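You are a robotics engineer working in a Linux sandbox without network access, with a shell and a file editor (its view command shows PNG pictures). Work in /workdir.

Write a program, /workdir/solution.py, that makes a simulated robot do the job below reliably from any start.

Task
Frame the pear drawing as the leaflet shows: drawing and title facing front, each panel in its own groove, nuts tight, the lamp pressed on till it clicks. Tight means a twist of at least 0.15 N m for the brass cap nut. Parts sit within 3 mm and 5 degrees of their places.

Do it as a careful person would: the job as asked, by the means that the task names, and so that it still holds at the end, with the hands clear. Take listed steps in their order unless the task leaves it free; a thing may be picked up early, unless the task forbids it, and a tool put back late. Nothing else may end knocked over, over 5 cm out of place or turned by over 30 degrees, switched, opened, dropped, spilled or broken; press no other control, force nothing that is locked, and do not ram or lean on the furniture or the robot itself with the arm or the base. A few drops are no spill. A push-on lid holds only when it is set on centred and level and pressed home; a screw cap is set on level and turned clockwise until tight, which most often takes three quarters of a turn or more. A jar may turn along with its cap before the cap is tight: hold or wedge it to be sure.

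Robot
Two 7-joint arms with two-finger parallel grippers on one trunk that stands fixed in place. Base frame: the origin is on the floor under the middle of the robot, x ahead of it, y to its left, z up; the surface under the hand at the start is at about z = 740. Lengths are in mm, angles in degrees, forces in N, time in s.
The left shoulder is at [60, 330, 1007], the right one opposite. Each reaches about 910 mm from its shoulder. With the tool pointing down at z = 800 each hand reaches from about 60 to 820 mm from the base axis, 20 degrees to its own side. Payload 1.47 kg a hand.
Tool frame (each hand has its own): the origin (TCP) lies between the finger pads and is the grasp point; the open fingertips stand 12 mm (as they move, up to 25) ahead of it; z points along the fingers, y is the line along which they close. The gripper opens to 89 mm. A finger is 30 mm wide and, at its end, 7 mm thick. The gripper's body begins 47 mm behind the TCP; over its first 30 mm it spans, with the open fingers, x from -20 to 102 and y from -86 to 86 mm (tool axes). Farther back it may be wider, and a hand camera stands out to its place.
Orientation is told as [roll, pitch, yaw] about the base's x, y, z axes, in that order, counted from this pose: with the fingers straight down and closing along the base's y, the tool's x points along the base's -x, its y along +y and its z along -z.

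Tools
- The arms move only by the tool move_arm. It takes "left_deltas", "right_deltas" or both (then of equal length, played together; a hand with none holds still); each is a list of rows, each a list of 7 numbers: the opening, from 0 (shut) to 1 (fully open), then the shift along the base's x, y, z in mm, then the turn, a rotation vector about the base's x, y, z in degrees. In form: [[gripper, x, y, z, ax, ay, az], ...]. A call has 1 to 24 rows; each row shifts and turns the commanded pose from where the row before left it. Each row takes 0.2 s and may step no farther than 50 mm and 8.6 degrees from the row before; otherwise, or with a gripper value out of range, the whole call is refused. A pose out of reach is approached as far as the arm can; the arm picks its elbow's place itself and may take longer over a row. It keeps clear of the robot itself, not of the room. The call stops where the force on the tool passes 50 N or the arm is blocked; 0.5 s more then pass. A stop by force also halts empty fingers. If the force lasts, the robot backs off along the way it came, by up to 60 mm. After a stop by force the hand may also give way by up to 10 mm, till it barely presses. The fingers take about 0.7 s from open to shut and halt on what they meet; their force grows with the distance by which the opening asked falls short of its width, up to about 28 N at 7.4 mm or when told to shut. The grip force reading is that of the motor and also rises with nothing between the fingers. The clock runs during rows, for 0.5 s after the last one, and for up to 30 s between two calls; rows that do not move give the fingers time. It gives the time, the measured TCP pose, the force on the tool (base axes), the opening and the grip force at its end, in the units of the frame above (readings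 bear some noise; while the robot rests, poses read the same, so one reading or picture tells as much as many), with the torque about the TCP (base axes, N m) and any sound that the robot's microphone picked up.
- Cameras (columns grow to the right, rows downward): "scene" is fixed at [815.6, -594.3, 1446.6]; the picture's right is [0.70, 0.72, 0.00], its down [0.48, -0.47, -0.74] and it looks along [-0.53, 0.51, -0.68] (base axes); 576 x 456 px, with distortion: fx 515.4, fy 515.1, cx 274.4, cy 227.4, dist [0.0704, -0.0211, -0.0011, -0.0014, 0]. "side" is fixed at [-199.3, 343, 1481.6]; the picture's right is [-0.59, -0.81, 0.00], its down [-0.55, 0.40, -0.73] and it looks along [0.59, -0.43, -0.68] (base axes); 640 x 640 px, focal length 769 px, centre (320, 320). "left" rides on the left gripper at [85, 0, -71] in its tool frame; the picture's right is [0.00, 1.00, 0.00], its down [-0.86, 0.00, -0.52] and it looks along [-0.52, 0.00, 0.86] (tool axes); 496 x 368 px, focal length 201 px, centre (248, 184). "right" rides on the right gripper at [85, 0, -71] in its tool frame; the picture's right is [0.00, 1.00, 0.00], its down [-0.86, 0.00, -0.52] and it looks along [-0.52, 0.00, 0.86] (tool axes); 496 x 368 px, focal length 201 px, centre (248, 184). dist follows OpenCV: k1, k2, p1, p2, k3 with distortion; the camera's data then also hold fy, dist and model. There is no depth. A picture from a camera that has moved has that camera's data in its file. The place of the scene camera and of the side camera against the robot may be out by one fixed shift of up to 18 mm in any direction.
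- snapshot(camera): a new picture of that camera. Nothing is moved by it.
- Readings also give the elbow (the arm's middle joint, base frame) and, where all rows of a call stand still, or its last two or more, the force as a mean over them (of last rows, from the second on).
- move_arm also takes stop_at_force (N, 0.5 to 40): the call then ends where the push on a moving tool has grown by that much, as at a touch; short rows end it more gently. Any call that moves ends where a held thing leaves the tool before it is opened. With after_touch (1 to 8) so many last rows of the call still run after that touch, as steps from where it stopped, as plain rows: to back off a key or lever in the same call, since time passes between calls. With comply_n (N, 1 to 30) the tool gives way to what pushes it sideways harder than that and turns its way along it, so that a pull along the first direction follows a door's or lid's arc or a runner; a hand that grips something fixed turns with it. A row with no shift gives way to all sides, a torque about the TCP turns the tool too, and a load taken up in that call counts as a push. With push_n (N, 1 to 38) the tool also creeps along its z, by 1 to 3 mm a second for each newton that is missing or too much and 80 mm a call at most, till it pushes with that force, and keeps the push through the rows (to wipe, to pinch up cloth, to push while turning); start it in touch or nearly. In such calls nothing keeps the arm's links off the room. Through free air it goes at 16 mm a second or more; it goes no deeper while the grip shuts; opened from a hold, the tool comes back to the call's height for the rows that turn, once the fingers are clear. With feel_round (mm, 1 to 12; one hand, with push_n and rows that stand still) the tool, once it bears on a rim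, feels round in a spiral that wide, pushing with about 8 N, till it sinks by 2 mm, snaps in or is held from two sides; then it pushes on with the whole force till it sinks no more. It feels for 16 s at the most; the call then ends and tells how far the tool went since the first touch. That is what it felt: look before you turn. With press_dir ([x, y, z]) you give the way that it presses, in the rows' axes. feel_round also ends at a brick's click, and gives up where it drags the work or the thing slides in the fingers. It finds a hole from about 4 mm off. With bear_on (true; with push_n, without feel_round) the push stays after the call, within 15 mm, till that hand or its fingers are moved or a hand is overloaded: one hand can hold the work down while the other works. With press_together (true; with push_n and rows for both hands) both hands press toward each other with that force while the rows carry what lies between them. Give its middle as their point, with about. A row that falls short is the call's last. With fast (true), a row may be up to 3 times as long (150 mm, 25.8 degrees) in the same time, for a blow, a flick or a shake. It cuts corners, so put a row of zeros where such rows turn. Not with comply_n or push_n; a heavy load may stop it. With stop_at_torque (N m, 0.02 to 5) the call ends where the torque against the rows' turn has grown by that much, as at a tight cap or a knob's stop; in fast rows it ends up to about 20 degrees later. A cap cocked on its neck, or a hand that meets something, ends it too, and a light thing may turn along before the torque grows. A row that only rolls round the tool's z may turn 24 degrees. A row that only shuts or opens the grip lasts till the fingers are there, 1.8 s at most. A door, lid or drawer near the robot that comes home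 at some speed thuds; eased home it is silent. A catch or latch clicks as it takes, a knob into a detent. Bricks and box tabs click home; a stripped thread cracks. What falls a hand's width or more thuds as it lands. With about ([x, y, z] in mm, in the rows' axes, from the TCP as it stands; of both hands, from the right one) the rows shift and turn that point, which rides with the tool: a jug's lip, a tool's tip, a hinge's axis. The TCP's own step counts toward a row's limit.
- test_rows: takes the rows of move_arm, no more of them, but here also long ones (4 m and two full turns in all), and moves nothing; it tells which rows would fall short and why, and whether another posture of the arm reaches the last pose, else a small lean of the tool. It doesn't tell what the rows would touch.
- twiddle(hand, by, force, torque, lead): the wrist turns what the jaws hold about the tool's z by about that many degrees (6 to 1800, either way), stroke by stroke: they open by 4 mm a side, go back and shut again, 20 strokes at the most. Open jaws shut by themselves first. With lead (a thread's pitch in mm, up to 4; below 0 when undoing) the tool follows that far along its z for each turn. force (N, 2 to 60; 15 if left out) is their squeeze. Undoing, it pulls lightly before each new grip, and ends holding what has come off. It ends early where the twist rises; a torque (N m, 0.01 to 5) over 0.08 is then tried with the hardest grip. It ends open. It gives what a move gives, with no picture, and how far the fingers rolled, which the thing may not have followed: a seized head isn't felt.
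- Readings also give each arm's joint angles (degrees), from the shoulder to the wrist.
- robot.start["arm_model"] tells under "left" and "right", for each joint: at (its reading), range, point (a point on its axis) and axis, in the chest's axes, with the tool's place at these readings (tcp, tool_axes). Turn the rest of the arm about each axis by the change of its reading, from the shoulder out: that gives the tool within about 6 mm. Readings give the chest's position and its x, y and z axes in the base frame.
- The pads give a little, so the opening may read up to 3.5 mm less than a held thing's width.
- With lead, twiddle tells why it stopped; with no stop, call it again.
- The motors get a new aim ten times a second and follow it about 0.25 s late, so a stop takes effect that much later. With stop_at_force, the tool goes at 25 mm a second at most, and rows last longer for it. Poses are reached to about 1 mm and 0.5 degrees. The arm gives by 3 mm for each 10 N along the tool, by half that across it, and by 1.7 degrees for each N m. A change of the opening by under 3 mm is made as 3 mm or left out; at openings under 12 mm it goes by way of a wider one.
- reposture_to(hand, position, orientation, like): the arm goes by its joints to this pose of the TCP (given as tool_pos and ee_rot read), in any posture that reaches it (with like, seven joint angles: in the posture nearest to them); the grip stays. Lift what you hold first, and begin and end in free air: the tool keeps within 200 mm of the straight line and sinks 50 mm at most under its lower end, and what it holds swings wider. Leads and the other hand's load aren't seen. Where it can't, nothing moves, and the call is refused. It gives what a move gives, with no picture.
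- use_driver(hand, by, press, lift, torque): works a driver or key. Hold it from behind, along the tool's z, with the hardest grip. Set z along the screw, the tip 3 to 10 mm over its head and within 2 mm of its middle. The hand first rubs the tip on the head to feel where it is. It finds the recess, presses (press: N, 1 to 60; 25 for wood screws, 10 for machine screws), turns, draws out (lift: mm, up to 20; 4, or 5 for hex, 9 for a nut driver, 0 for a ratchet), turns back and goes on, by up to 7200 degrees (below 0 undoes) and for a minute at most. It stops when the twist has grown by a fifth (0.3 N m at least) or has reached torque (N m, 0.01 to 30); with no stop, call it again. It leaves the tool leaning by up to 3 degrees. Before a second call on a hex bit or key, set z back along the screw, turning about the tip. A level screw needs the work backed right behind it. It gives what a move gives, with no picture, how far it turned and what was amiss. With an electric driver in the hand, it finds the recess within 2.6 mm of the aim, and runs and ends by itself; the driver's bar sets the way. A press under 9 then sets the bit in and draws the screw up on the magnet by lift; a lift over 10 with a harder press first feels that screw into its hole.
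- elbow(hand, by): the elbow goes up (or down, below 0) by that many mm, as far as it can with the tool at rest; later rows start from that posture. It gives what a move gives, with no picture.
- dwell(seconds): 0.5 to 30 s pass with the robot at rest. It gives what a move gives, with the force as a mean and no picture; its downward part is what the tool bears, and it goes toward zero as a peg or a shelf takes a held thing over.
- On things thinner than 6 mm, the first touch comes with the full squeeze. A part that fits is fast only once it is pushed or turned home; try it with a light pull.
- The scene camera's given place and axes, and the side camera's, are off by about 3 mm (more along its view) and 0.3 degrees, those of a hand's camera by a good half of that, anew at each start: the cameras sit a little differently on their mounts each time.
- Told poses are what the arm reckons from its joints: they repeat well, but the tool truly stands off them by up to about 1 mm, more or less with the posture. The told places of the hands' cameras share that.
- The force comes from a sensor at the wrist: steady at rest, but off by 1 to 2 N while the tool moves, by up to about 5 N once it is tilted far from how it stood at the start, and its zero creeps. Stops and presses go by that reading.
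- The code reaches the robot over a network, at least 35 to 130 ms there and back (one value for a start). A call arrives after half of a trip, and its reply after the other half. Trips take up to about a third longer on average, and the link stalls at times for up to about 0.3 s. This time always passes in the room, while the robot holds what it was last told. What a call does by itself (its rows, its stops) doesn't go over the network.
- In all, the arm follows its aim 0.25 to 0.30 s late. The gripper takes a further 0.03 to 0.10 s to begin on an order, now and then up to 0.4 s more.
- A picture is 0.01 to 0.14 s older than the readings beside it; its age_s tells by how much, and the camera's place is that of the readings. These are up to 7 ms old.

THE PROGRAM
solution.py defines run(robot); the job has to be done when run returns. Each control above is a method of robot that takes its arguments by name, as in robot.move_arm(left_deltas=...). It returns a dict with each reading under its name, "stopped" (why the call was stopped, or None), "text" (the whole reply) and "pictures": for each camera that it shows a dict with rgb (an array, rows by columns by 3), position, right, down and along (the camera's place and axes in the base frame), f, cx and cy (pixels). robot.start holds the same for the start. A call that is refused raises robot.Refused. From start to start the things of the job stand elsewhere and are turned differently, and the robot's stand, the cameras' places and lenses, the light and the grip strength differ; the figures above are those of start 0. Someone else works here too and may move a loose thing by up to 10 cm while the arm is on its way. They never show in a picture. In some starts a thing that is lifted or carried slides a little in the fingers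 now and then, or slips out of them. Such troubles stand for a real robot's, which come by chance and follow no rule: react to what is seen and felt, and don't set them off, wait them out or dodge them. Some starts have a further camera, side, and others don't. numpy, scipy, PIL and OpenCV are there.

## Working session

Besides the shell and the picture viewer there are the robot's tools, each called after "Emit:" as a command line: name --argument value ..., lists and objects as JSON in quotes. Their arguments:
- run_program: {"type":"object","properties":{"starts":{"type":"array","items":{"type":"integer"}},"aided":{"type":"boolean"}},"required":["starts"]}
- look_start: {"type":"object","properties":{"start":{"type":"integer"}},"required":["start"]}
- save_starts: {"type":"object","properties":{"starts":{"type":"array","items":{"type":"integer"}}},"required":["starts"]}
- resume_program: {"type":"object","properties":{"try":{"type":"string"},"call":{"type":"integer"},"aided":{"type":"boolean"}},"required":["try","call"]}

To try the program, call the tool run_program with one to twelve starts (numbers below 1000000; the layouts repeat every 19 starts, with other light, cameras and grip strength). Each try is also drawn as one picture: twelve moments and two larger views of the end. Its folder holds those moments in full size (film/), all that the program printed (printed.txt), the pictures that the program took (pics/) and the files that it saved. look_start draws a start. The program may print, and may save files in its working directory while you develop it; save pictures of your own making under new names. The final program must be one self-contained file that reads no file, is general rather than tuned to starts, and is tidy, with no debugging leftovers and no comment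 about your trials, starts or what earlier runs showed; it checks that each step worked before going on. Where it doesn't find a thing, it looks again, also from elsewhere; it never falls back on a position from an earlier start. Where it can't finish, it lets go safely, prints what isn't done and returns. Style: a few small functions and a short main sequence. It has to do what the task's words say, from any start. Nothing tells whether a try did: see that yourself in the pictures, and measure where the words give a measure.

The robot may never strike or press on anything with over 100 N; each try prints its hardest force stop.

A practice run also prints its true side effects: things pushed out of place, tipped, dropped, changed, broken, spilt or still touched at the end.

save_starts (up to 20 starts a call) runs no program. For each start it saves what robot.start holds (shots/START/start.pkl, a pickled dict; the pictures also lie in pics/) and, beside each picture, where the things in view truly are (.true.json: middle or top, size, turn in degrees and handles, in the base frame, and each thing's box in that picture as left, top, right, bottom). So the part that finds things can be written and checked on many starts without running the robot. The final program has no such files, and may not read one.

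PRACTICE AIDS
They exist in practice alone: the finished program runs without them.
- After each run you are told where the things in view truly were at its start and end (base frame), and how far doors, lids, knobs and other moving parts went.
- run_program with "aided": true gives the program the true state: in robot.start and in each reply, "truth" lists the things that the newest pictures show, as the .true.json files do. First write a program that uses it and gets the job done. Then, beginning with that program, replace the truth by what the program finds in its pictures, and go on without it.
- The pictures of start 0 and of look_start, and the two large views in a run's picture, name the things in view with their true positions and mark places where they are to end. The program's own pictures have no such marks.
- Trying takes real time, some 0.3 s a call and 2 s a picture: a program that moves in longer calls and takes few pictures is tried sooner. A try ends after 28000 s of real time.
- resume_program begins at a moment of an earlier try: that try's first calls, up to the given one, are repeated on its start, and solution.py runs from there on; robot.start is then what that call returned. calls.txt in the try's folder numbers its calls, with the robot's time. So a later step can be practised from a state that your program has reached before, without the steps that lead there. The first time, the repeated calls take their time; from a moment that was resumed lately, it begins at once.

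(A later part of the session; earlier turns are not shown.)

```bash
cd /workdir && cat src/f_scene.py src/g_plan.py
```

```text
# ---------------------------------------------------------------- finding things

def find_board(views):
    """The board's rough pose: where a rectangle of the mat's size is greenest."""
    best = (0.35, None)
    grid = np.moveaxis(np.mgrid[-450:451:5, -700:701:5, 0:1], 0, -1)[:, :, 0]
    for yaw in range(-20, 21, 2):
        centre = pose((500, 0, 746), yaw * Z)
        points = apply(centre, grid)
        green = np.max([view.inside(view.project(points)) * view.sample(view.tints[..., GREEN], points) for view in views], 0)
        score = cv2.blur(green, (161, 61))
        k = np.unravel_index(score.argmax(), score.shape)
        if score[k] > best[0]:
            best = score[k], centre @ pose(grid[k] - MAT.middle * (1, 1, 0))
    return best[1]


def calibrate(board, views):
    """The board's exact pose; how the cameras sit on the hands is found along with it."""
    whole = Shape([*PLINTH.blocks, *MAT.blocks, *HOLDERS.blocks[1:]], spacing=4)
    return fit([(whole, board, (10, 10, 0.05, 0.01, 0.01, 2), board)], views, NO_BOXES, (6, 4, 3, 2, 1.5), mounts=True)[0]


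def find_leaflet(board, evidence):
    """The leaflet's pose on the table."""
    sheet = apply(LEAFLET.blocks[0], np.mgrid[0:1, -0.95:1:0.19, -0.95:1:0.19].reshape(3, -1).T)
    beside = apply(LEAFLET.blocks[0], [(0, y, z) for y in (-1.08, 1.08) for z in np.arange(-0.9, 0.3, 0.1)]
                   + [(0, y, -1.1) for y in np.arange(-0.9, 1, 0.1)])
    best, middle = None, board @ pose((280, 0, -6))
    for step in (40, 13, 4):
        poses = np.array([middle @ pose((step * x, step * y, 0), step / 4 * yaw * Z)
                          for x in range(-3, 4) for y in range(-7, 8) for yaw in range(-3, 4)])
        votes = [evidence(apply(poses, points), PAPER).mean(1) for points in (sheet, beside)]
        middle = poses[np.argmax(votes[0] - 0.5 * votes[1])]
    return fit_one(LEAFLET, middle, (5, 5, 0.1, 0.01, 0.01, 2), evidence.views)


def rack_order(views, slots, names):
    """Which of the named panels stands in which slot: each but the pane has a colour of its own."""
    looks = []
    for k, T in enumerate(slots):
        border = apply(T, [(0, y, 139) for y in range(-90, 91, 10)])
        others = np.vstack([NO_BOXES] + [S @ PANEL.boxes for S in slots[:k] + slots[k + 1:]])
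        facing = [view for view in views if abs(unit(view.eye - border[9]) @ T[:3, 0]) > 0.2]
        seen = np.vstack([np.zeros(6)] + [view.sample(view.tints, border[view.shows(border, others)]) for view in facing]).mean(0)
        looks.append(dict(zip(PANELS, (seen[BROWN], seen[PAPER], seen[BLUE], 0))))
    return max(itertools.permutations(names), key=lambda order: sum(look[name] for look, name in zip(looks, order)))


class Scene:
    """What is known of the things on the table."""

    def __init__(self):
        self.board, self.rack, self.known, self.clicked = None, {}, False, False
        self.plinth, self.holders = Thing("plinth", PLINTH), Thing("holders", HOLDERS)
        self.leaflet = Thing("leaflet", LEAFLET)
        self.parts = [Thing(name, shape) for name, shape in PARTS]

    def loose(self):
        return [part for part in self.parts if not part.seat and part.pose is not None]

    def fixed(self):
        return [self.plinth, self.holders] + [part for part in self.parts if part.seat]

    def empty(self):
        """The seats that are still to be filled, in the leaflet's order."""
        return [seat for seat in SEATS if all(part.seat is not seat for part in self.parts)]

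    def others(self, *but):
        """The boxes of all things but these."""
        return boxes_of(thing for thing in self.fixed() + self.loose() + [self.leaflet] if thing not in but)

    def boxes(self, *but):
        """All that an arm has to keep clear of; before a survey that is all the space low over the table."""
        unknown = NO_BOXES if self.known else [box((170, 1200), 2000, (700, 1020))]
        if self.board is None:
            return np.array(unknown)
        return np.vstack([unknown, self.board @ np.vstack([[TABLE], MAT.boxes, WALLS]), self.others(*but)])

    def floor(self, points):
        """The height of the table, the mat or a holder's bottom under each point."""
        level = apply(inv(self.board), points) * (1, 1, 0)
        return self.board[2, 3] - 6 * ~within(level - Z, MAT.boxes) + 4 * within(level + Z, HOLDERS.boxes)

    def find(self, views):
        """Finds the plinth, the leaflet and the loose parts, first where they last were; those that don't show get no pose."""
        if not self.known:
            self.plinth.pose = self.holders.pose = self.board = calibrate(self.board, views)
        hints = {part: self.board @ HOMES[part.name] for part in self.parts if part.name in HOMES and not self.known}
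        hints |= {part: part.pose for part in self.loose() if part.name not in PANELS}
        for thing in self.loose() + [self.leaflet]:
            thing.pose = None
        self.find_panels(views)
        self.find_plinth(views)
        self.leaflet.pose = find_leaflet(self.board, Evidence(views, self.fixed() + self.loose()))
        evidence, floor = Evidence(views, self.fixed() + self.loose() + [self.leaflet]), self.board[2, 3] - 6
        for part, T in hints.items():
            merit, F = best_fit(part.shape, [T], evidence, floor, self.others(self.holders), (4, 2, 1.5))
            if merit > 0.3 if part.name in HOMES else merit > 0.9 and not shifted(part.shape, F, views, self.others()):
                part.pose = T if part.name in HOMES else self.settled(part.shape, F, views)
                evidence.explain(part)
        wanted = [part for part in self.parts if part.pose is None and part.name not in PANELS]
        rooms = np.mgrid[-230:330:6, -560:560:6, 0:130:6], np.mgrid[-50:30:6, -130:130:6, 132:280:6]
        grid = apply(self.board, np.hstack([room.reshape(3, -1) for room in rooms]).T)
        for colour in (WALNUT, BRASS):
            points = grid[evidence(grid, colour) > 0.3]
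            while shapes := {part.shape: part for part in wanted if part.pose is None and part.shape.colours[0] == colour}:
                options = [(*hunt(shape, evidence, points, floor, self.others()), part) for shape, part in shapes.items()]
                merit, T, part = max(options, key=lambda option: option[0] + option[2].shape.size.max() / 600)
                if merit < 0.75:
                    break
                part.pose = self.settled(part.shape, T, views)
                evidence.explain(part)
        self.known = True

    def find_plinth(self, views):
        """Finds the plinth anew, in case it was pushed; what is seated on it goes along."""
        before = self.plinth.pose
        around = np.array([before @ pose((x, y, 0), yaw * Z) for x in range(-100, 101, 5) for y in range(-100, 101, 5)
                           for yaw in range(-20, 21, 5)])
        rough = around[Evidence(views, [self.holders] + self.loose()).score(PLINTH, around).argmax()]
        options = []
        for T, liking in ((before, 0.1), (rough, 0)):
            blockers = np.vstack([boxes_of(self.loose()), T @ inv(before) @ boxes_of(self.fixed()[2:])])
            T = fit_one(PLINTH, T, (4, 4, 1e-3, 1e-3, 1e-3, 2), views, blockers, (6, 4, 3, 2, 1.5))
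            options.append((support(PLINTH, T, views, blockers) + liking, T))
        move = max(options, key=lambda option: option[0])[1] @ inv(before)
        if norm(apply(move @ before, PLINTH.corners) - apply(before, PLINTH.corners)).max() > 2.5:
            for thing in [self.plinth] + self.fixed()[2:]:
                thing.pose = move @ thing.pose

    def find_panels(self, views):
        """Finds the panels in the rack."""
        wanted = {part.name: part for part in self.parts if part.name in PANELS and not part.seat}
        slots = [self.board @ pose((x, 285, 4)) for x in RACK_SLOTS]
        if len(wanted) == len(slots):
            self.rack = dict(zip(rack_order(views, slots, PANELS), slots))
        jobs = [(part.shape, self.rack[name], (1, 2, 0.3, 0.1, 2, 0.5), self.rack[name]) for name, part in wanted.items()]
        for part, T in zip(wanted.values(), fit(jobs, views, self.others(), (4, 3, 2, 1.5)) if jobs else ()):
            part.pose = T

    def settled(self, shape, T, views):
        """The pose put right, where the thing lies flat on the mat or the table."""
        side = CUBE_TURNS[(T @ CUBE_TURNS)[:, 2, 2].argmax()]
        middle, blockers = apply(T, shape.middle), self.others()
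        flat = aimed(middle, Z, (T @ side)[:3, 1]) @ inv(side) @ pose(-shape.middle)
        corners = apply(flat, shape.corners)
        drops = corners[:, 2].min() - self.floor(corners)
        flat = fit_one(shape, raised(flat, -drops.min()), (3, 3, 1e-3, 1e-3, 1e-3, 3), views, blockers, (3, 2, 1.5))
        needed = (0.92 if np.ptp(drops) else 0.75) * support(shape, T, views, blockers)
        return flat if abs(drops.min()) < 8 and support(shape, flat, views, blockers) > needed else T


def find_grooves(hands, post, views):
    """Turns the post's pose so that its grooves are where the pictures show them; looks closer where they don't tell."""
    turns, blockers = [post.pose, post.pose @ pose(turn=180 * Z)], hands[0].scene.others(post)
    for tries_left in (2, 1, 0):
        votes = [grooviness(T, views, blockers) for T in turns]
        if np.ptp(votes) > 0.4 or not tries_left:
            break
        ways = unit(RANDOM.normal(size=(400, 3)))
        squareness = np.abs(ways @ post.pose[:3, 1])
        ok = (squareness > 0.55) & (ways[:, 2] > 0.3) & ~hidden(post.middle + 200 * ways, post.middle, blockers)
        eyes, costs = post.middle + 200 * ways[ok][:40], -400 * squareness[ok][:40]
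        views = list(filter(None, views + [look(hands, post.middle, eyes, costs)]))
    post.pose = turns[np.argmax(votes)]


def survey(hands):
    """Looks at the whole board from all round and finds what lies there."""
    scene, views = hands[0].scene, []
    if scene.board is None:
        for hand in hands:
            hand.move([raised(hand.pose, max(0, 1080 - hand.pose[2, 3]))])
        for ahead, hand in itertools.product((500, 650), hands):
            if scene.board is None:
                side = hand.arm.outward * Y
                views.append(look([hand], (ahead, 0, 746) + 130 * side, [(420, 0, 1270) + 260 * side], [0]))
                scene.board = find_board(list(filter(None, views))) if len(views) > 1 else None
        if scene.board is None:
            raise Trouble("the parts board is not in sight")
    for x, y in ((-200, 330), (-200, -30), (-200, -470), (-30, -250), (130, -470), (130, -130), (130, 130), (0, 420)):
        x, y = (x, y) + scene.known * RANDOM.uniform(-50, 50, 2)
        eyes = apply(scene.board, [(x - back, y, 410 + up) for back in (0, 50, 100, 150) for up in (0, 40)])
        views.append(look(hands, apply(scene.board, (0.4 * x, 0.75 * y - 10, 0)), eyes, 40 * np.arange(len(eyes))))
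    views = list(filter(None, views))
    scene.find(views)
    for part in scene.loose():
        if part.shape is POST:
            find_grooves(hands, part, views)


# ---------------------------------------------------------------- choosing grasps

PLAY = 12  # how much wider than a part the fingers come to it
APPROACH = 60  # how far back along the fingers that way begins
PAD = np.array([(x, 0, z) for x in range(-14, 15, 2) for z in range(-35, 0, 2)])
REST, RACK = Seat("rest", (0, 0, 0), 0, "table", gap=1), Seat("rack", (0, 0, 0), 26, "table", gap=8)
WORK_ROOM = box(130, 330, (0, 300))  # round the plinth; nothing is put down there


@dataclass
class Plan:
    """How a part gets from where it lies to a seat or a rest."""
    cost: float
    hand: Hand
    part: Thing
    tool: np.ndarray  # in the part's frame
    width: float
    seat: Seat
    goal: np.ndarray
    postures: list  # to come to the part in, and to hover over the goal in


def fingertip_poses(half, across):
    """Poses of the fingertips' middle that straddle a box: from all round, at several places and depths."""
    poses = []
    for turn, y in itertools.product(range(0, 360, 5 if half @ across > 25 else 15), (across, -across)):
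        T = pose(turn=turn * across) @ aimed((0, 0, 0), np.roll(across, 1), y)
        extent = np.abs(T[:3, 0]) @ half
        for x in np.linspace(-1, 1, 9) * max(0.8 * extent, 12):
            near = np.clip(x, -0.9 * extent, 0.9 * extent)
            entry = 400 * first_hit(apply(T, (near, 0, -200)), apply(T, [(near, 0, 200)]), [np.diag([*half, 1])])[0] - 200
            poses += [T @ pose((x, 0, entry + depth)) for depth in (5, 8, 11, 13, 16, 20, 26, 34)]
    return np.array(poses)


@functools.cache
def grasps(shape):
    """For each way across a shape: its width, tool poses in the shape's frame, and how poorly each holds."""
    half = np.diag(shape.boxes[0])[:3]
    if shape is NUT:
        tips = np.array([pose(3 * Z, turn * Z) @ aimed((0, 0, 0), -Z, Y) for turn in range(0, 360, 30)])
        return [(2 * half[0], tips @ pose(-fingertip(2 * half[0]) * Z), np.zeros(len(tips)))]
    ways = []
    for across in np.eye(3)[:2][half[:2] < 33]:
        width, tips = 2 * half @ across, pose(shape.middle) @ fingertip_poses(half, across)
        pads = apply(tips, PAD)
        on = (np.abs(pads - shape.middle) < half - 1.5 * (half > 5)).all(-1)
        area, contact = 4.0 * on.sum(1) + 1, (pads * on[..., None]).sum(1) / (on.sum(1)[:, None] + 1e-9)
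        poorness = 200 / np.sqrt(area) + (norm(contact[:, :2]) / 10) ** 2 + (norm(contact - shape.middle) / 25) ** 2
        tools = tips @ pose(-fingertip(width) * Z)
        ok = (area > 20) & (hand_room(tools, width, [], shape.boxes) > 3)
        ways.append((width, tools[ok], poorness[ok]))
    return ways


def hand_room(tools, width, rises, obstacles):
    """How free the hand is as it comes open to each tool pose, and shut at these heights over it."""
    room = np.full(len(tools), 10.0)
    stations = [(tools @ pose(-back * Z), width + PLAY) for back in (0, 20, 45)] + [(raised(tools, rise), width) for rise in rises]
    for poses, opening in stations:
        k = np.flatnonzero(room > 0)
        room[k] = np.minimum(room[k], separation(poses[k, None] @ hand_boxes(opening), obstacles, 10))
    return room


def end_cost(tools, width, rise, obstacles):
    """What it costs to hold a part with these tool poses at one end of its way: for the tool's lean and for lack of room."""
    lean = angle(tools[:, :3, 2], -Z)
    k = np.flatnonzero(lean < 95)
    room = np.zeros(len(tools))
    room[k] = hand_room(tools[k], width, np.linspace(0, rise, 2 + int(rise // 50)), obstacles)
    return np.where(room > 1.2, (lean / 30) ** 2 + 10 / np.maximum(room, 1), np.inf)


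def arm_cost(hand, paths, obstacles):
    """The postures in which to begin the paths, and what they cost for lack of room and for a strained wrist."""
    q, free = hand.postures(paths, NO_BOXES, obstacles)
    strain = np.abs(q[:, 2]) / 40 + 3 * (q[:, 6] / 150) ** 4 + 2 * (q[:, 4] / 120) ** 2 + 8 * np.exp(-(q[:, 5] / 15) ** 2)
    return q, np.where(free > 6, ((ROOM - free) / 6) ** 2 + strain, np.inf)


def shortlist(tools, cost):
    """Of the tool poses that aren't much dearer than the cheapest, the best two of those that are turned alike."""
    order, kinds = np.argsort(cost), {}
    for k in order[cost[order] < cost.min(initial=1e9) + 25]:
        kinds.setdefault((tools[k, :3, :3].round(2) + 0).tobytes(), []).append(k)
    return np.array([k for kind in kinds.values() for k in kind[:2]], int)


def lift_for(part):
    return 165 if part.name in PANELS else 45


def best_plan(hands, part, start, places, ways=None):
    """The cheapest plan from the start (None: it is held already) to one of the places, each a seat and a pose."""
    plans = []
    for hand, (width, tools, poorness) in itertools.product(hands, ways or grasps(part.shape)):
        obstacles = hand.obstacles(part)
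        at_start = poorness + (0 if start is None else end_cost(start @ tools, width, lift_for(part), obstacles))
        tools, at_start = tools[np.isfinite(at_start)], at_start[np.isfinite(at_start)]
        for seat, goal in places:
            down, rise = raised(goal, seat.gap), seat.depth + seat.hover - seat.gap
            cost = at_start + end_cost(down @ tools, width, rise, obstacles)
            k = shortlist(tools, cost)
            if not len(k):
                continue
            ends = [(raised(down @ tools[k], rise), down @ tools[k], down @ tools[k] @ pose(-APPROACH * Z))]
            if start is not None:
                ends.insert(0, (start @ tools[k] @ pose(-APPROACH * Z), start @ tools[k], raised(start @ tools[k], lift_for(part))))
            postures, costs = zip(*[arm_cost(hand, np.stack(end, 1), obstacles) for end in ends])
            total = cost[k] + sum(costs) + norm(postures[0] - postures[-1]) / 100
            j = total.argmin()
            plans.append(Plan(total[j], hand, part, tools[k[j]], width, seat, goal, [q[j] for q in postures]))
    return cheapest(plans)


def cheapest(plans):
    return min((plan for plan in plans if plan and np.isfinite(plan.cost)), key=lambda plan: plan.cost, default=None)


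def places_for(scene, name):
    """The empty seats for a part of this name, with each pose in which it fits there."""
    return [(seat, goal) for seat in scene.empty() if seat.name == name for goal in seat.poses(scene.plinth.pose)]


def rests(scene, part):
    """Free places where the part could be put down, the handiest first."""
    shape, lies = part.shape, [pose(turn=turn * X) for turn in ((0, 90, -90) if part.shape is POST else (0,))]
    spots = RANDOM.uniform((-190, -540, 0), (330, 540, 0), (8000, 3))
    poses = np.array([scene.board @ pose(spot, RANDOM.integers(24) * 15 * Z) @ lies[k % len(lies)] @ pose(-shape.middle)
                      for k, spot in enumerate(spots)])
    corners = apply(poses, shape.corners)
    floors = scene.floor(corners.reshape(-1, 3)).reshape(len(poses), -1)
    poses[:, 2, 3] += floors[:, 0] - corners[..., 2].min(1)
    room = separation(poses[:, None] @ shape.boxes, np.vstack([scene.others(part), [scene.plinth.pose @ WORK_ROOM]]), 45)
    ok = (room > 10) & (np.ptp(floors, axis=1) == 0) & (apply(inv(scene.board), corners)[..., 0].min(1) > -205)
    handiness = room - 0.1 * norm(apply(poses, [shape.middle])[:, 0, :2] - (440, 0)) + RANDOM.normal(0, 8, len(poses))
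    return poses[ok][np.argsort(-handiness[ok])[:200]]


def rest_plan(hands, part, holder=None):
    """A plan to put the part down where it can best be taken on to its seat; the holder may have it in hand already."""
    scene, plans = hands[0].scene, []
    ways = holder and [(holder.span, inv(holder.hold)[None], np.zeros(1))]
    places = [(RACK, scene.rack[part.name])] if part.name in PANELS else [(REST, rest) for rest in rests(scene, part)]
    for k, (seat, rest) in enumerate(places):
        plan = best_plan([holder] if holder else hands, part, None if holder else part.pose, [(seat, rest)], ways)
        if plan:
            onward = best_plan(hands, part, rest, places_for(scene, part.name))
            plan.cost += (onward.cost if onward else 200) + 60 * (part.shape is POST and rest[2, 2] > 0.5)
            plans.append(plan)
        if sum(plan.cost < 200 for plan in plans) > 10 or len(plans) > 30 or k > 40 and not holder:
            break
    return cheapest(plans)


def in_the_way(scene, part, at, rise):
    """The loose things that the part meets as it rises from a pose."""
    boxes = np.array([raised(at, height) for height in np.linspace(0, rise, 6)])[:, None] @ part.shape.boxes
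    gaps = [(thing, separation(boxes, thing.boxes)) for thing in scene.loose() if thing is not part]
    return [thing for thing, gap in gaps if gap.min() < (min(gap[0], 0) - 4 if at is part.pose else 3)]


def next_plan(hands, name):
    """A plan to seat a part of this name, or first to move something out of the way or to a handier place."""
    scene = hands[0].scene
    parts = [part for part in scene.loose() if part.name == name]
    if not parts:
        raise Trouble(f"the {name} is not in sight")
    plans, hindrances = [], []
    for part, seat in itertools.product(parts, [seat for seat in scene.empty() if seat.name == name]):
        on_top = in_the_way(scene, part, part.pose, lift_for(part))
        on_seat = in_the_way(scene, part, seat.poses(scene.plinth.pose)[0], seat.depth + seat.hover)
        hindrances += on_top + on_seat
        if not on_top + on_seat:
            plans.append(best_plan(hands, part, part.pose, [(seat, goal) for goal in seat.poses(scene.plinth.pose)]))
    plans = list(filter(None, plans))
    if plans:
        return min(plans, key=lambda plan: 1.1 * plan.cost + min(
            [60] + [twin.cost for twin in plans if twin.part is not plan.part and twin.seat is not plan.seat]))
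    neighbours = [thing for thing in scene.loose() if separation(thing.boxes[None], boxes_of(parts))[0] < 30]
    for thing in dict.fromkeys(hindrances + parts + neighbours):
        if not in_the_way(scene, thing, thing.pose, lift_for(thing)) and (plan := rest_plan(hands, thing)):
            return plan
    raise Trouble(f"no hand can take the {name}")
```

```bash
cd /workdir && cat src/c_vision.py; cat tmp/logged.py; cat cl.sh lg.sh
```

```text
# ---------------------------------------------------------------- fitting shapes to pictures

def ramp(value, low, high):
    return np.clip((value - low) / (high - low), 0, 1)


def tints(image):
    """How much each pixel looks like each of the colours; the gripper's body tells what is white."""
    logs = np.log(image + 8)
    logs = logs - logs[..., 1:2]
    red, _, blue = np.moveaxis(logs - np.median(logs[-12:-2, 180:320], (0, 1)), -1, 0)
    dark = np.log(178 / (image[..., 1] + 8))
    walnut = ramp(red + 0.6 * blue + 0.15 * dark, 0.06, 0.14) * ramp(red, 0.06, 0.14)
    brass = ramp(-blue - 1.2 * np.maximum(0, red - 0.1), 0.36, 0.5) * ramp(red, -0.2, -0.1)
    glint = 0.7 * ramp(image[..., :2].min(-1), 235, 248)
    paper = ramp(np.hypot(red, blue), 0.16, 0.1) * ramp(dark, 0.5, 0.3)
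    brown = ramp(red, 0.12, 0.18) * ramp(blue, -0.15, -0.25)
    return np.dstack([walnut, np.maximum(brass, glint), paper, ramp(blue, 0.04, 0.1), brown, ramp(red, -0.15, -0.3)]).astype(np.float32)


def slopes(image, line, tangent):
    """How steeply the colour changes along lines of pixels."""
    colour = sum(cv2.remap(image, (line + k * tangent).astype(np.float32), None, cv2.INTER_LINEAR,
                           borderMode=cv2.BORDER_REPLICATE) for k in (-1.2, 0, 1.2)) / 3
    return norm(colour[:, 2:] - colour[:, :-2]) / np.sqrt(colour[:, 1:-1].mean(2) / 100 + 0.1)


class View:
    """A picture of a hand's camera. Its pose is the told one, put right by the hand's mount.

    Its backdrop is an earlier picture from the same place: the edges in that one are not a panel's."""

    def __init__(self, picture, hand, robot_boxes):
        axes = np.c_[picture["right"], picture["down"], picture["along"]]
        self.told = pose(picture["position"], Rotation.from_matrix(axes).as_matrix())
        self.hand, self.robot_boxes, self.backdrop = hand, robot_boxes, hand.backdrop
        self.f, self.centre = picture["f"], np.array([picture["cx"], picture["cy"]]) - 0.5
        self.image = cv2.GaussianBlur(picture["rgb"].astype(np.float32), (0, 0), 0.6)
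        self.tints = tints(self.image)
        self.hue = 100 + 300 * np.log((self.image[..., :1] + 20) / (self.image[..., 1:2] + 20)) * np.float32([1, -1, 0])
        self.size = np.array(self.image.shape[1::-1])

    @property
    def pose(self):
        return self.told @ self.hand.mount

    @property
    def eye(self):
        return self.pose[:3, 3]

    def project(self, points):
        T = self.pose
        p = (points - T[:3, 3]) @ T[:3, :3]
        return self.centre + self.f * p[..., :2] / np.maximum(p[..., 2:], 1e-3)

    def inside(self, pixels):
        return ((pixels > 3) & (pixels < self.size - 4)).all(-1)

    def shows(self, points, blockers=NO_BOXES):
        return self.inside(self.project(points)) & ~hidden(points, self.eye, np.vstack([self.robot_boxes, blockers]))

    def sample(self, image, points):
        """The image's values at these points."""
        column, row = np.moveaxis(np.clip(self.project(points) + 0.5, 0, self.size - 1).astype(int), -1, 0)
        return image[row, column]

    def depth(self, boxes):
        """For each pixel, how far ahead the nearest box lies (inf where there is none)."""
        pixels = np.stack(np.meshgrid(np.arange(0.5, self.size[0], 2), np.arange(0.5, self.size[1], 2)), -1).reshape(-1, 2)
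        ahead = apply(self.pose, np.c_[(pixels - self.centre) / self.f * 100, np.full(len(pixels), 100)])
        coarse = 100 * first_hit(self.eye, ahead, boxes).reshape(self.size[::-1] // 2)
        return coarse.repeat(2, 0).repeat(2, 1)

    def edges(self, shape, T, blockers=NO_BOXES):
        """The shape's edge points that show here (base frame), their pixels, and the edges' normals.

        Edges that run close inside the silhouette are left out: the picture can't tell them from it."""
        points, along = shape.outline(apply(inv(T), self.eye))
        points, along = apply(T, points), along @ T[:3, :3].T
        ok = self.shows(points, blockers)
        points, along = points[ok], along[ok]
        rays = points - self.eye
        aside = unit(np.cross(rays, along)) * norm(rays)[:, None] / self.f
        beside = points + np.reshape([0.2, -0.2, 2.2, -2.2], (4, 1, 1)) * aside
        covered = first_hit(self.eye, beside.reshape(-1, 3), T @ shape.blocks).reshape(2, 2, -1) < np.inf
        ok = covered[1].all(0) | ~covered[0].all(0)
        pixels = self.project(points[ok])
        tangent = unit(self.project(points[ok] + along[ok]) - pixels)
        return points[ok], pixels, tangent[:, ::-1] * (1, -1)

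    def slopes(self, line, tangent, shape):
        """The slopes that may be this shape's; a clear thing mostly changes the hue of what is behind it."""
        if self.backdrop and shape in (PANEL, PANE):
            return np.maximum(0, slopes(self.image, line, tangent) - 1.1 * slopes(self.backdrop.image, line, tangent))
        return slopes(self.hue if shape.clear else self.image, line, tangent)

    def steps(self, pixels, normals, reach, shape):
        """How far along each normal the picture's nearest edge lies, and a weight for its contrast."""
        if not len(pixels):
            return np.zeros(0), np.zeros(0)
        at = np.arange(-reach - 1.5, reach + 1.6, 0.5)
        slope = self.slopes(pixels[:, None] + at[:, None] * normals[:, None], normals[:, None, ::-1] * (1, -1), shape)
        before, here, after, at = slope[:, :-2], slope[:, 1:-1], slope[:, 2:], at[2:-2]
        peak = (here >= before) & (here >= after)
        best = np.arange(len(here)), np.argmax(peak * np.sqrt(here) * np.exp(-(at / reach) ** 2), 1)
        a, b, c = before[best], here[best], after[best]
        offset = at[best[1]] + np.clip(0.25 * (a - c) / np.minimum(a - 2 * b + c, -1e-6), -0.5, 0.5)
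        return offset, peak[best] * np.clip((b - 3) / 10, 0, 1)

    def pull(self, points, normals):
        """How the pixels move along the normals as the points move (per mm, base axes)."""
        R = self.pose[:3, :3]
        p = (points - self.eye) @ R
        return self.f / p[:, 2:] * np.c_[normals, -(normals * p[:, :2]).sum(1) / p[:, 2]] @ R.T


def twist_rows(points, pull, frame):
    """The pulls per mm of shift and per degree of turn, in the axes of frame and about its origin."""
    R = frame[:3, :3]
    return np.c_[pull @ R, np.radians(np.cross(points - frame[:3, 3], pull) @ R)]


def robust_step(rows, offsets, weights, reach, sigma, so_far):
    """The least-squares step that closes the offsets, outliers faded, with a prior of sigma on the total."""
    step, stiffness = np.zeros(rows.shape[1]), np.asarray(sigma, float) ** -2.0
    for spread in (0.8, 0.5, 0.35, 0.25, 0.25):
        w = weights / (1 + ((offsets - rows @ step) / (spread * reach)) ** 2) ** 2 / (0.6 * reach) ** 2
        step = np.linalg.solve(rows.T @ (rows * w[:, None]) + np.diag(stiffness),
                               rows.T @ (w * offsets) - stiffness * so_far)
    return step


def fit(jobs, views, blockers=NO_BOXES, reaches=(5, 3, 2, 1.5, 1.5), slack=0.1, mounts=False):
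    """The poses at which the shapes' edges lie on those of the pictures.

    A job is (shape, pose, sigma, frame): sigma tells how far the shape may shift and turn in that frame.
    Each camera may stand off by slack; with mounts, how the cameras sit on the hands is found as well."""
    hands = list(dict.fromkeys(view.hand for view in views)) if mounts else []
    sigma = np.concatenate([job[2] for job in jobs] + [[1.5] * 3 + [0.2] * 3] * len(hands) + [[slack] * 3] * len(views))
    total, poses = np.zeros(len(sigma)), [job[1] for job in jobs]
    for reach in reaches:
        for k, hand in enumerate(hands, len(jobs)):
            hand.mount = pose(*total[6 * k:6 * k + 6].reshape(2, 3))
        found = []
        for (j, (shape, _, _, frame)), (k, view) in itertools.product(enumerate(jobs), enumerate(views)):
            own = slice(len(sigma) - 3 * k - 3, len(sigma) - 3 * k)
            others = [T @ job[0].boxes for i, (job, T) in enumerate(zip(jobs, poses)) if i != j]
            before = grown(np.vstack([blockers] + others), -0.3)
            points, pixels, normals = view.edges(shape, pose(total[own]) @ poses[j], before)
            pull, rows = view.pull(points, normals), np.zeros((len(points), len(sigma)))
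            rows[:, 6 * j:6 * j + 6], rows[:, own] = twist_rows(points, pull, frame), pull
            if mounts:
                mount = 6 * (len(jobs) + hands.index(view.hand))
                rows[:, mount:mount + 6] = -twist_rows(points, pull, view.pose)
            found.append((rows, *view.steps(pixels, normals, reach, shape)))
        total += robust_step(*map(np.concatenate, zip(*found)), reach, sigma, total)
        poses = [frame @ pose(*total[6 * j:6 * j + 6].reshape(2, 3)) @ inv(frame) @ T
                 for j, (_, T, _, frame) in enumerate(jobs)]
    return poses


def fit_one(shape, T, sigma, views, blockers=NO_BOXES, reaches=(5, 3, 2, 1.5)):
    """As fit, for one shape that may shift and turn in the base's axes."""
    return fit([(shape, T, sigma, pose(apply(T, shape.middle)))], views, blockers, reaches)[0]


def edge_hits(shape, T, views, blockers):
    """For each of the shape's visible edge points, how well it lies on an edge of the pictures (0 to 1)."""
    steps = [view.steps(*view.edges(shape, T, blockers)[1:], 1.5, shape) for view in views]
    return np.concatenate([weight * np.exp(-(offset / 0.9) ** 2) for offset, weight in steps])


def support(shape, T, views, blockers=NO_BOXES):
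    """The share of the shape's visible edge points that lie on an edge of the pictures."""
    hits = edge_hits(shape, T, views, blockers)
    return hits.sum() / (len(hits) + 10)


def shifted(shape, T, views, blockers):
    """Whether the pictures rather show the shape somewhere else along its length."""
    along = np.eye(3)[shape.size.argmax()]
    here, *there = [(edge_hits(shape, T @ pose(by * along), views, blockers) - 0.15).sum()
                    for by in (0, *range(-100, -9, 2), *range(10, 101, 2))]
    return shape is not NUT and max(there) > 1.2 * max(0, here) + 6


# ---------------------------------------------------------------- finding shapes by their colours

CUBE_TURNS = np.array([pose(turn=R) for R in Rotation.create_group("O").as_matrix()])


class Evidence:
    """What the pictures say of a point: near 1 where all show the colour there, below 0 where they don't."""

    def __init__(self, views, known):
        self.views = views
        self.depths = [view.depth(view.robot_boxes) for view in views]
        self.maps = []
        sheets = boxes_of(thing for thing in known if thing.shape is LEAFLET)
        for view in views:
            glint = view.tints[..., PAPER] * (view.depth(sheets) == np.inf)
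            doubt = np.maximum(glint, ramp(view.image[..., 1], 70, 45))[..., None]
            votes = (view.tints - 1.5 * (1 - view.tints) * (1 - doubt))[..., :4].copy()
            self.maps.append(cv2.GaussianBlur(cv2.dilate(cv2.medianBlur(votes, 3), None), (0, 0), 1))
        for thing in known:
            self.explain(thing)

    def explain(self, thing):
        """From now on the thing hides what is behind it, and its own colour counts for little."""
        for view, depth, votes in zip(self.views, self.depths, self.maps):
            for b, colour in zip(grown(thing.boxes, 2), thing.shape.colours):
                own = view.depth([b])
                np.minimum(depth, own + 3, out=depth)
                np.minimum(votes[..., colour], 0.1, out=votes[..., colour], where=own < np.inf)

    def __call__(self, points, colours):
        total, count = 0, 0.7
        for view, depth, votes in zip(self.views, self.depths, self.maps):
            T = view.pose.astype(np.float32)
            p = (points.astype(np.float32) - T[:3, 3]) @ T[:3, :3]
            scale = view.f / np.maximum(p[..., 2], 1)
            column, row = [np.clip(p[..., k] * scale + view.centre[k] + 0.5, 0, view.size[k] - 1).astype(int) for k in (0, 1)]
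            shows = (column % (view.size[0] - 1) > 0) & (row % (view.size[1] - 1) > 0) & (p[..., 2] < depth[row, column])
            total, count = total + shows * votes[row, column, colours], count + shows
        return total / np.maximum(count, 3.5)

    def score(self, shape, poses):
        """How well the shape's colours show within it, and not beyond."""
        votes = self(apply(poses, np.vstack([shape.spots, shape.beyond])), np.r_[shape.spot_colours, [shape.colours[0]] * len(shape.beyond)])
        return votes[..., :len(shape.spots)].mean(-1) - 0.3 * np.maximum(votes[..., len(shape.spots):], -0.5).mean(-1)


def grooviness(T, views, blockers):
    """Up to 1 where a post's +y face shows grooves, below 0 where it shows none, 0 where it isn't seen."""
    across = np.arange(-15, 15, 1.25)
    marks = apply(T, [[(x, 11.5, z) for x in across] for z in range(25, 170, 10)])
    wave = np.exp(2j * np.pi * across / (GROOVES[0] - GROOVES[1])) * np.cos(np.pi * across / 30) ** 2 / 6
    total, weight = 0, 0.3
    for view in views:
        rays, shows = view.eye - marks[:, 12], view.shows(marks[:, 0], blockers) & view.shows(marks[:, -1], blockers)
        share = ramp(unit(rays) @ T[:3, 1] * view.f / norm(rays), 0.35, 0.6) * shows / len(marks)
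        shade = np.log(8 + cv2.remap(view.image[..., 0], view.project(marks).astype(np.float32), None, cv2.INTER_LINEAR))
        total, weight = total + abs(share @ shade @ wave) - 0.03 * share.sum(), weight + share.sum()
    return min(1, 30 * total / weight)


def climb(score, poses, shift, turn, random):
    """The poses, made better by ever smaller random steps; the worse ones of each place are dropped on the way."""
    scores = score(poses)
    for size in np.geomspace(1, 0.15, 28):
        order = np.argsort(-scores)
        cells = (poses[order, :3, 3] // 50) @ (1, 100, 10000)
        crowd = np.tril(cells[:, None] == cells, -1).sum(1)
        keep = order[np.argsort(0.04 * crowd - scores[order])[:int(40 + 400 * size ** 3)]]
        poses, scores = poses[keep], scores[keep]
        steps = random.normal(size=((2 if size > 0.5 else 8) * len(keep), 6))
        steps *= size * (random.random(steps.shape) < 0.4)
        moves = np.tile(np.eye(4), (len(steps), 1, 1))
        moves[:, :3, 3], moves[:, :3, :3] = shift * steps[:, :3], Rotation.from_rotvec(turn * steps[:, 3:], degrees=True).as_matrix()
        tries = poses @ moves.reshape(-1, *poses.shape)
        tries, tried = np.vstack([poses[None], tries]), np.vstack([scores, score(tries)])
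        best = tried.argmax(0), np.arange(len(poses))
        poses, scores = tries[best], tried[best]
    return poses[np.argsort(-scores)]


def distinct(poses, apart, most):
    """The first few of the poses that lie apart from each other."""
    kept = []
    for T in poses:
        if len(kept) < most and all(norm(T[:3, 3] - K[:3, 3]) > apart for K in kept):
            kept.append(T)
    return np.array(kept)


def likeliness(shape, poses, evidence, floor):
    """The evidence for each pose, with a liking for upright ones and none for those sunk into the table."""
    sunk = np.maximum(0, floor - apply(poses, shape.corners)[..., 2].min(-1))
    return evidence.score(shape, poses) - 0.03 * sunk + 0.12 * ramp(poses[..., 2, 2], 0.8, 0.95)


def best_fit(shape, poses, evidence, floor, blockers, reaches):
    """The best of the fits that begin at these poses, and its merit: about 1 for a true one."""
    found = []
    for T in poses:
        T = fit_one(shape, T, [4] * 3 + [1e-3 if shape is NUT else 6] * 3, evidence.views, blockers, reaches)
        found.append((0.5 * likeliness(shape, T, evidence, floor) + support(shape, T, evidence.views, blockers), T))
    return max(found, key=lambda option: option[0])


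def hunt(shape, evidence, points, floor, blockers):
    """The shape's best pose among the points of its colour, after its merit."""
    random, lengthwise = np.random.default_rng(0), np.eye(3)[shape.size.argmax()]
    votes = evidence(points, shape.colours[0]) * ~within(points, blockers)
    points, weights = points[votes > 0.3], votes[votes > 0.3] ** 2
    if len(points) < 2:
        return 0, None
    first, second = points[random.choice(len(points), (2, 40000), p=weights / weights.sum())]
    near = np.abs(norm(second - first) / shape.size.max() - 0.6) < 0.35
    seeds, back = np.array([pose(p) for p in first[:300]]), pose(-shape.middle)
    if shape is not NUT and near.any():
        turns = CUBE_TURNS[np.abs(CUBE_TURNS[:, 2, :3] @ lengthwise) > 0.5]
        seeds = np.array([aimed((a + b) / 2, b - a, Z + 0.01) for a, b in zip(first[near][:1000], second[near])])
        seeds = (seeds[:, None] @ turns[random.integers(8, size=(len(seeds), 3))]).reshape(-1, 4, 4)
    rough = climb(lambda poses: likeliness(shape, poses @ back, evidence, floor), seeds,
                  shape.size.max() / 14 + 2, 18 * (shape is not NUT), random)
    merit, T = best_fit(shape, distinct(rough, 12, 7) @ back, evidence, floor, blockers, (5, 3, 1.5))
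    rolls = np.array([inv(back) @ pose(turn=flip * np.roll(lengthwise, 1)) @ pose(turn=roll * lengthwise) @ back
                      for roll in range(0, 360, 30) for flip in (0, 180)])
    for _ in range(2 * (shape is not NUT)):
        before, (merit, T) = merit, best_fit(shape, T @ rolls, evidence, floor, blockers, (4, 2, 1.5))
        if merit > max(1, before - 0.02) and merit < before + 0.1:
            break
    merit, T = best_fit(shape, [T], evidence, floor, blockers, (2, 1.5))
    return merit * ~within(apply(T, [shape.middle]), blockers)[0], T
import pickle,time,os
_T0=time.time();_S={'clock':0,'n':0,'snaps':[],'k':0}
def log(*a):
    with open('log.txt','a') as f: print(f"{_S['clock']:6.0f} #{_S['n']}",*a,file=f)
def _r(v,n=1): return np.round(np.asarray(v,float),n).tolist()
def _pr(T): return _r(np.r_[T[:3,3],gap(pose(),T)[1]])
def _rel(A,B): return _r(np.r_[gap(A,B)],1)
_vi=View.__init__
def _init(s,picture,hand,rb):
    _vi(s,picture,hand,rb);s.raw=({k:picture[k] for k in('rgb','position','right','down','along','f','cx','cy')},hand.side,rb);s.truth=_S.get('truth')
View.__init__=_init
_call=Hand.call
def _c(s,control,**a):
    rows=a.get(s.side+'_deltas');_S['n']+=1
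    try: r=getattr(s.robot,control)(**a)
    except s.robot.Refused as e: log('   ! refused',s.side,control,str(e)[:60],_r(s.q,0),_r(a.get('like',0),0));raise
    _S['clock']=r['clock']
    extra={k:r[k] for k in r if not k.startswith(('left_','right_','left j','right j','chest','text','stopped','pict','clock','truth','stops','head'))}
    if control!='snapshot':
        with open('calls.log','a') as f: print(f"{r['clock']:6.0f} #{_S['n']}",s.side[0],control,len(rows or ()),a.get('stop_at_force',''),r[s.side+'_tool_pos'],r[s.side+'_ee_rot'],'F',r[s.side+'_contact_force'],'M',r[s.side+'_moment'],'w',r[s.side+'_grip_width'],'q',_r(r[s.side+'_joint angles'],0),r['stopped'] or '',extra or '',file=f)
    if extra or r['stopped'] and "row's line" not in r['stopped'] or control=='twiddle': log('   !',s.side,control,r[s.side+'_tool_pos'],r[s.side+'_contact_force'],r[s.side+'_moment'],r['stopped'],extra)
    class R:
        pass
    real=s.robot;fake=R();fake.Refused=real.Refused;setattr(fake,control,lambda **k:r);s.robot=fake
    try: return _call(s,control,**a)
    finally: s.robot=real
Hand.call=_c
def _state(hands):
    sc=hands[0].scene
    return dict(board=sc.board,plinth=sc.plinth.pose,leaflet=sc.leaflet.pose,rack=sc.rack,parts=[(p.pose,SEATS.index(p.seat) if p.seat else None) for p in sc.parts],mounts={h.side:h.mount for h in hands})
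_find=Scene.find
def _f(s,views):
    _S['k']+=1;pickle.dump([v.raw for v in views],open('survey.pk' if not s.known else f"resurvey{_S['k']}.pk",'wb'));_find(s,views)
    log('survey',len(views),_r(s.plinth.pose[:2,3]),[(p.name,None if p.pose is None else _r(p.middle,0)) for p in s.parts if not p.seat and p.name not in PANELS])
Scene.find=_f
_np=next_plan
def next_plan(hands,name):
    pickle.dump(_state(hands),open(f"state{_S['n']}.pk",'wb'));t=time.time()
    p=_np(hands,name);a,b=p.part.pose@p.tool,p.goal@p.tool
    log(f"PLAN {p.part.name} {p.hand.side} c{p.cost:.0f} w{p.width:.0f} lean {angle(a[:3,2],-Z):.0f}/{angle(b[:3,2],-Z):.0f} tip{_r(apply(p.tool,(0,0,fingertip(p.width))),0)} to {p.seat.name} {_r(p.goal[:3,3],0)} ({time.time()-t:.0f}s, real {time.time()-_T0:.0f})")
    return p
_fo=fit_one
_pick=pick
def pick(plan):
    global fit_one
    def fo(shape,T,sigma,views,blockers,reaches=(5,3,2,1.5)):
        F=_fo(shape,T,sigma,views,blockers,reaches);log('  seen',_rel(T,F),'support %.2f'%support(shape,F,views,blockers))
        pickle.dump(dict(views=[v.raw for v in views],state=_state([plan.hand,plan.hand.other]),part=plan.hand.scene.parts.index(plan.part),T=F),open(f"m{_S['n']}.pk",'wb'));return F
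    fit_one=fo
    try: _pick(plan)
    finally: fit_one=_fo
_measure=measure
def measure(plan,views,sigma,frame,guesses):
    st=_state([plan.hand,plan.hand.other]);T,goal=_measure(plan,views,sigma,frame,guesses);b=plan.hand.scene.others(plan.part)
    log('  meas d',_rel(plan.part.pose,T),'goal',_r(goal[:3,3]-plan.goal[:3,3]),'off',_rel(goal,T),'sup',[round(support(plan.part.shape,T,[v],b),2).item() for v in views],_tr(plan.part,T,views))
    pickle.dump(dict(views=[v.raw for v in views],backs=[v.backdrop and v.backdrop.raw for v in views],truth=[v.truth for v in views],state=st,part=plan.hand.scene.parts.index(plan.part),T=T,goal=plan.goal,seat=SEATS.index(plan.seat) if plan.seat in SEATS else None,sigma=sigma,frame=frame,guesses=guesses,side=plan.hand.side),open(f"m{_S['n']}.pk",'wb'))
    return T,goal
_print=print
def print(*a,**k):
    if 'file' not in k: log('>>>',*a)
    _print(*a,**k)
_snap=Hand.snap
def _s(s):
    _S['n']+=1;real=s.robot
    class R:
        def snapshot(_,**k):
            r=real.snapshot(**k);_S['truth']=r.get('truth');return r
    s.robot=R()
    try: return _snap(s)
    finally: s.robot=real
def _tr(part,T,views):
    ts=[t for v in views for t in (v.truth or ()) if isinstance(t,dict) and part.name.split()[0] in t['name'] and 'centre' in t]
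    if not ts: return ''
    c=apply(T,(part.shape.corners.min(0)+part.shape.corners.max(0))/2);t=min(ts,key=lambda t:norm(c-t['centre']))
    return f"err {_r(c-t['centre'])} tilt {t.get('tilt')}"
_press=press
def press(hands,plan,goal,height):
    log('  press',plan.part.name,_r(height),'top',_r(apply(goal,plan.seat.top)));_press(hands,plan,goal,height)
_dip=dip
def dip(plan,aim,height):
    _dip(plan,aim,height);h=plan.hand
    log('  dip aim',_r(aim-plan.goal[:3,3]),'foot',_r(plan.part.pose[:3,3]-plan.goal[:3,3]),'F',_r(h.force))
Hand.snap=_s
_fg=find_grooves
def find_grooves(hands,post,views):
    global grooviness
    g=grooviness;V=[]
    def gg(*a): V.append(round(float(g(*a)),1));return V[-1]
    grooviness=gg
    try: _fg(hands,post,views)
    finally: grooviness=g
    log('  grooves',V)
_pd=Hand.push_down
def _p(s,**k):
    _pd(s,**k);log('  push',k,_r(s.load.pose[:3,3]),'F',_r(s.force))
Hand.push_down=_p
cl () 
{ 
    awk -v a=$2 -v b=$3 '{n=substr($2,2)+0} n>=a && n<=b' runs/$1/calls.log | sed 's/, / /g; s/q \[[^]]*\]//; s/stopped in row/STOP/; s/(.*hand): the force on the tool//; s/move_arm //' | cut -c1-${4:-125}
}
# lg RUN from to : compact log
lg(){ awk -v a=$2 -v b=$3 '{n=substr($2,2)+0} n>=a && n<=b' runs/$1/log.txt | cut -c8- | sed 's/, / /g; s/-0\.0/0/g; s/\.0\b//g; s/  */ /g; s/\b0\./\./g; s/ tilt / t/' | cut -c1-${4:-135}; }
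```

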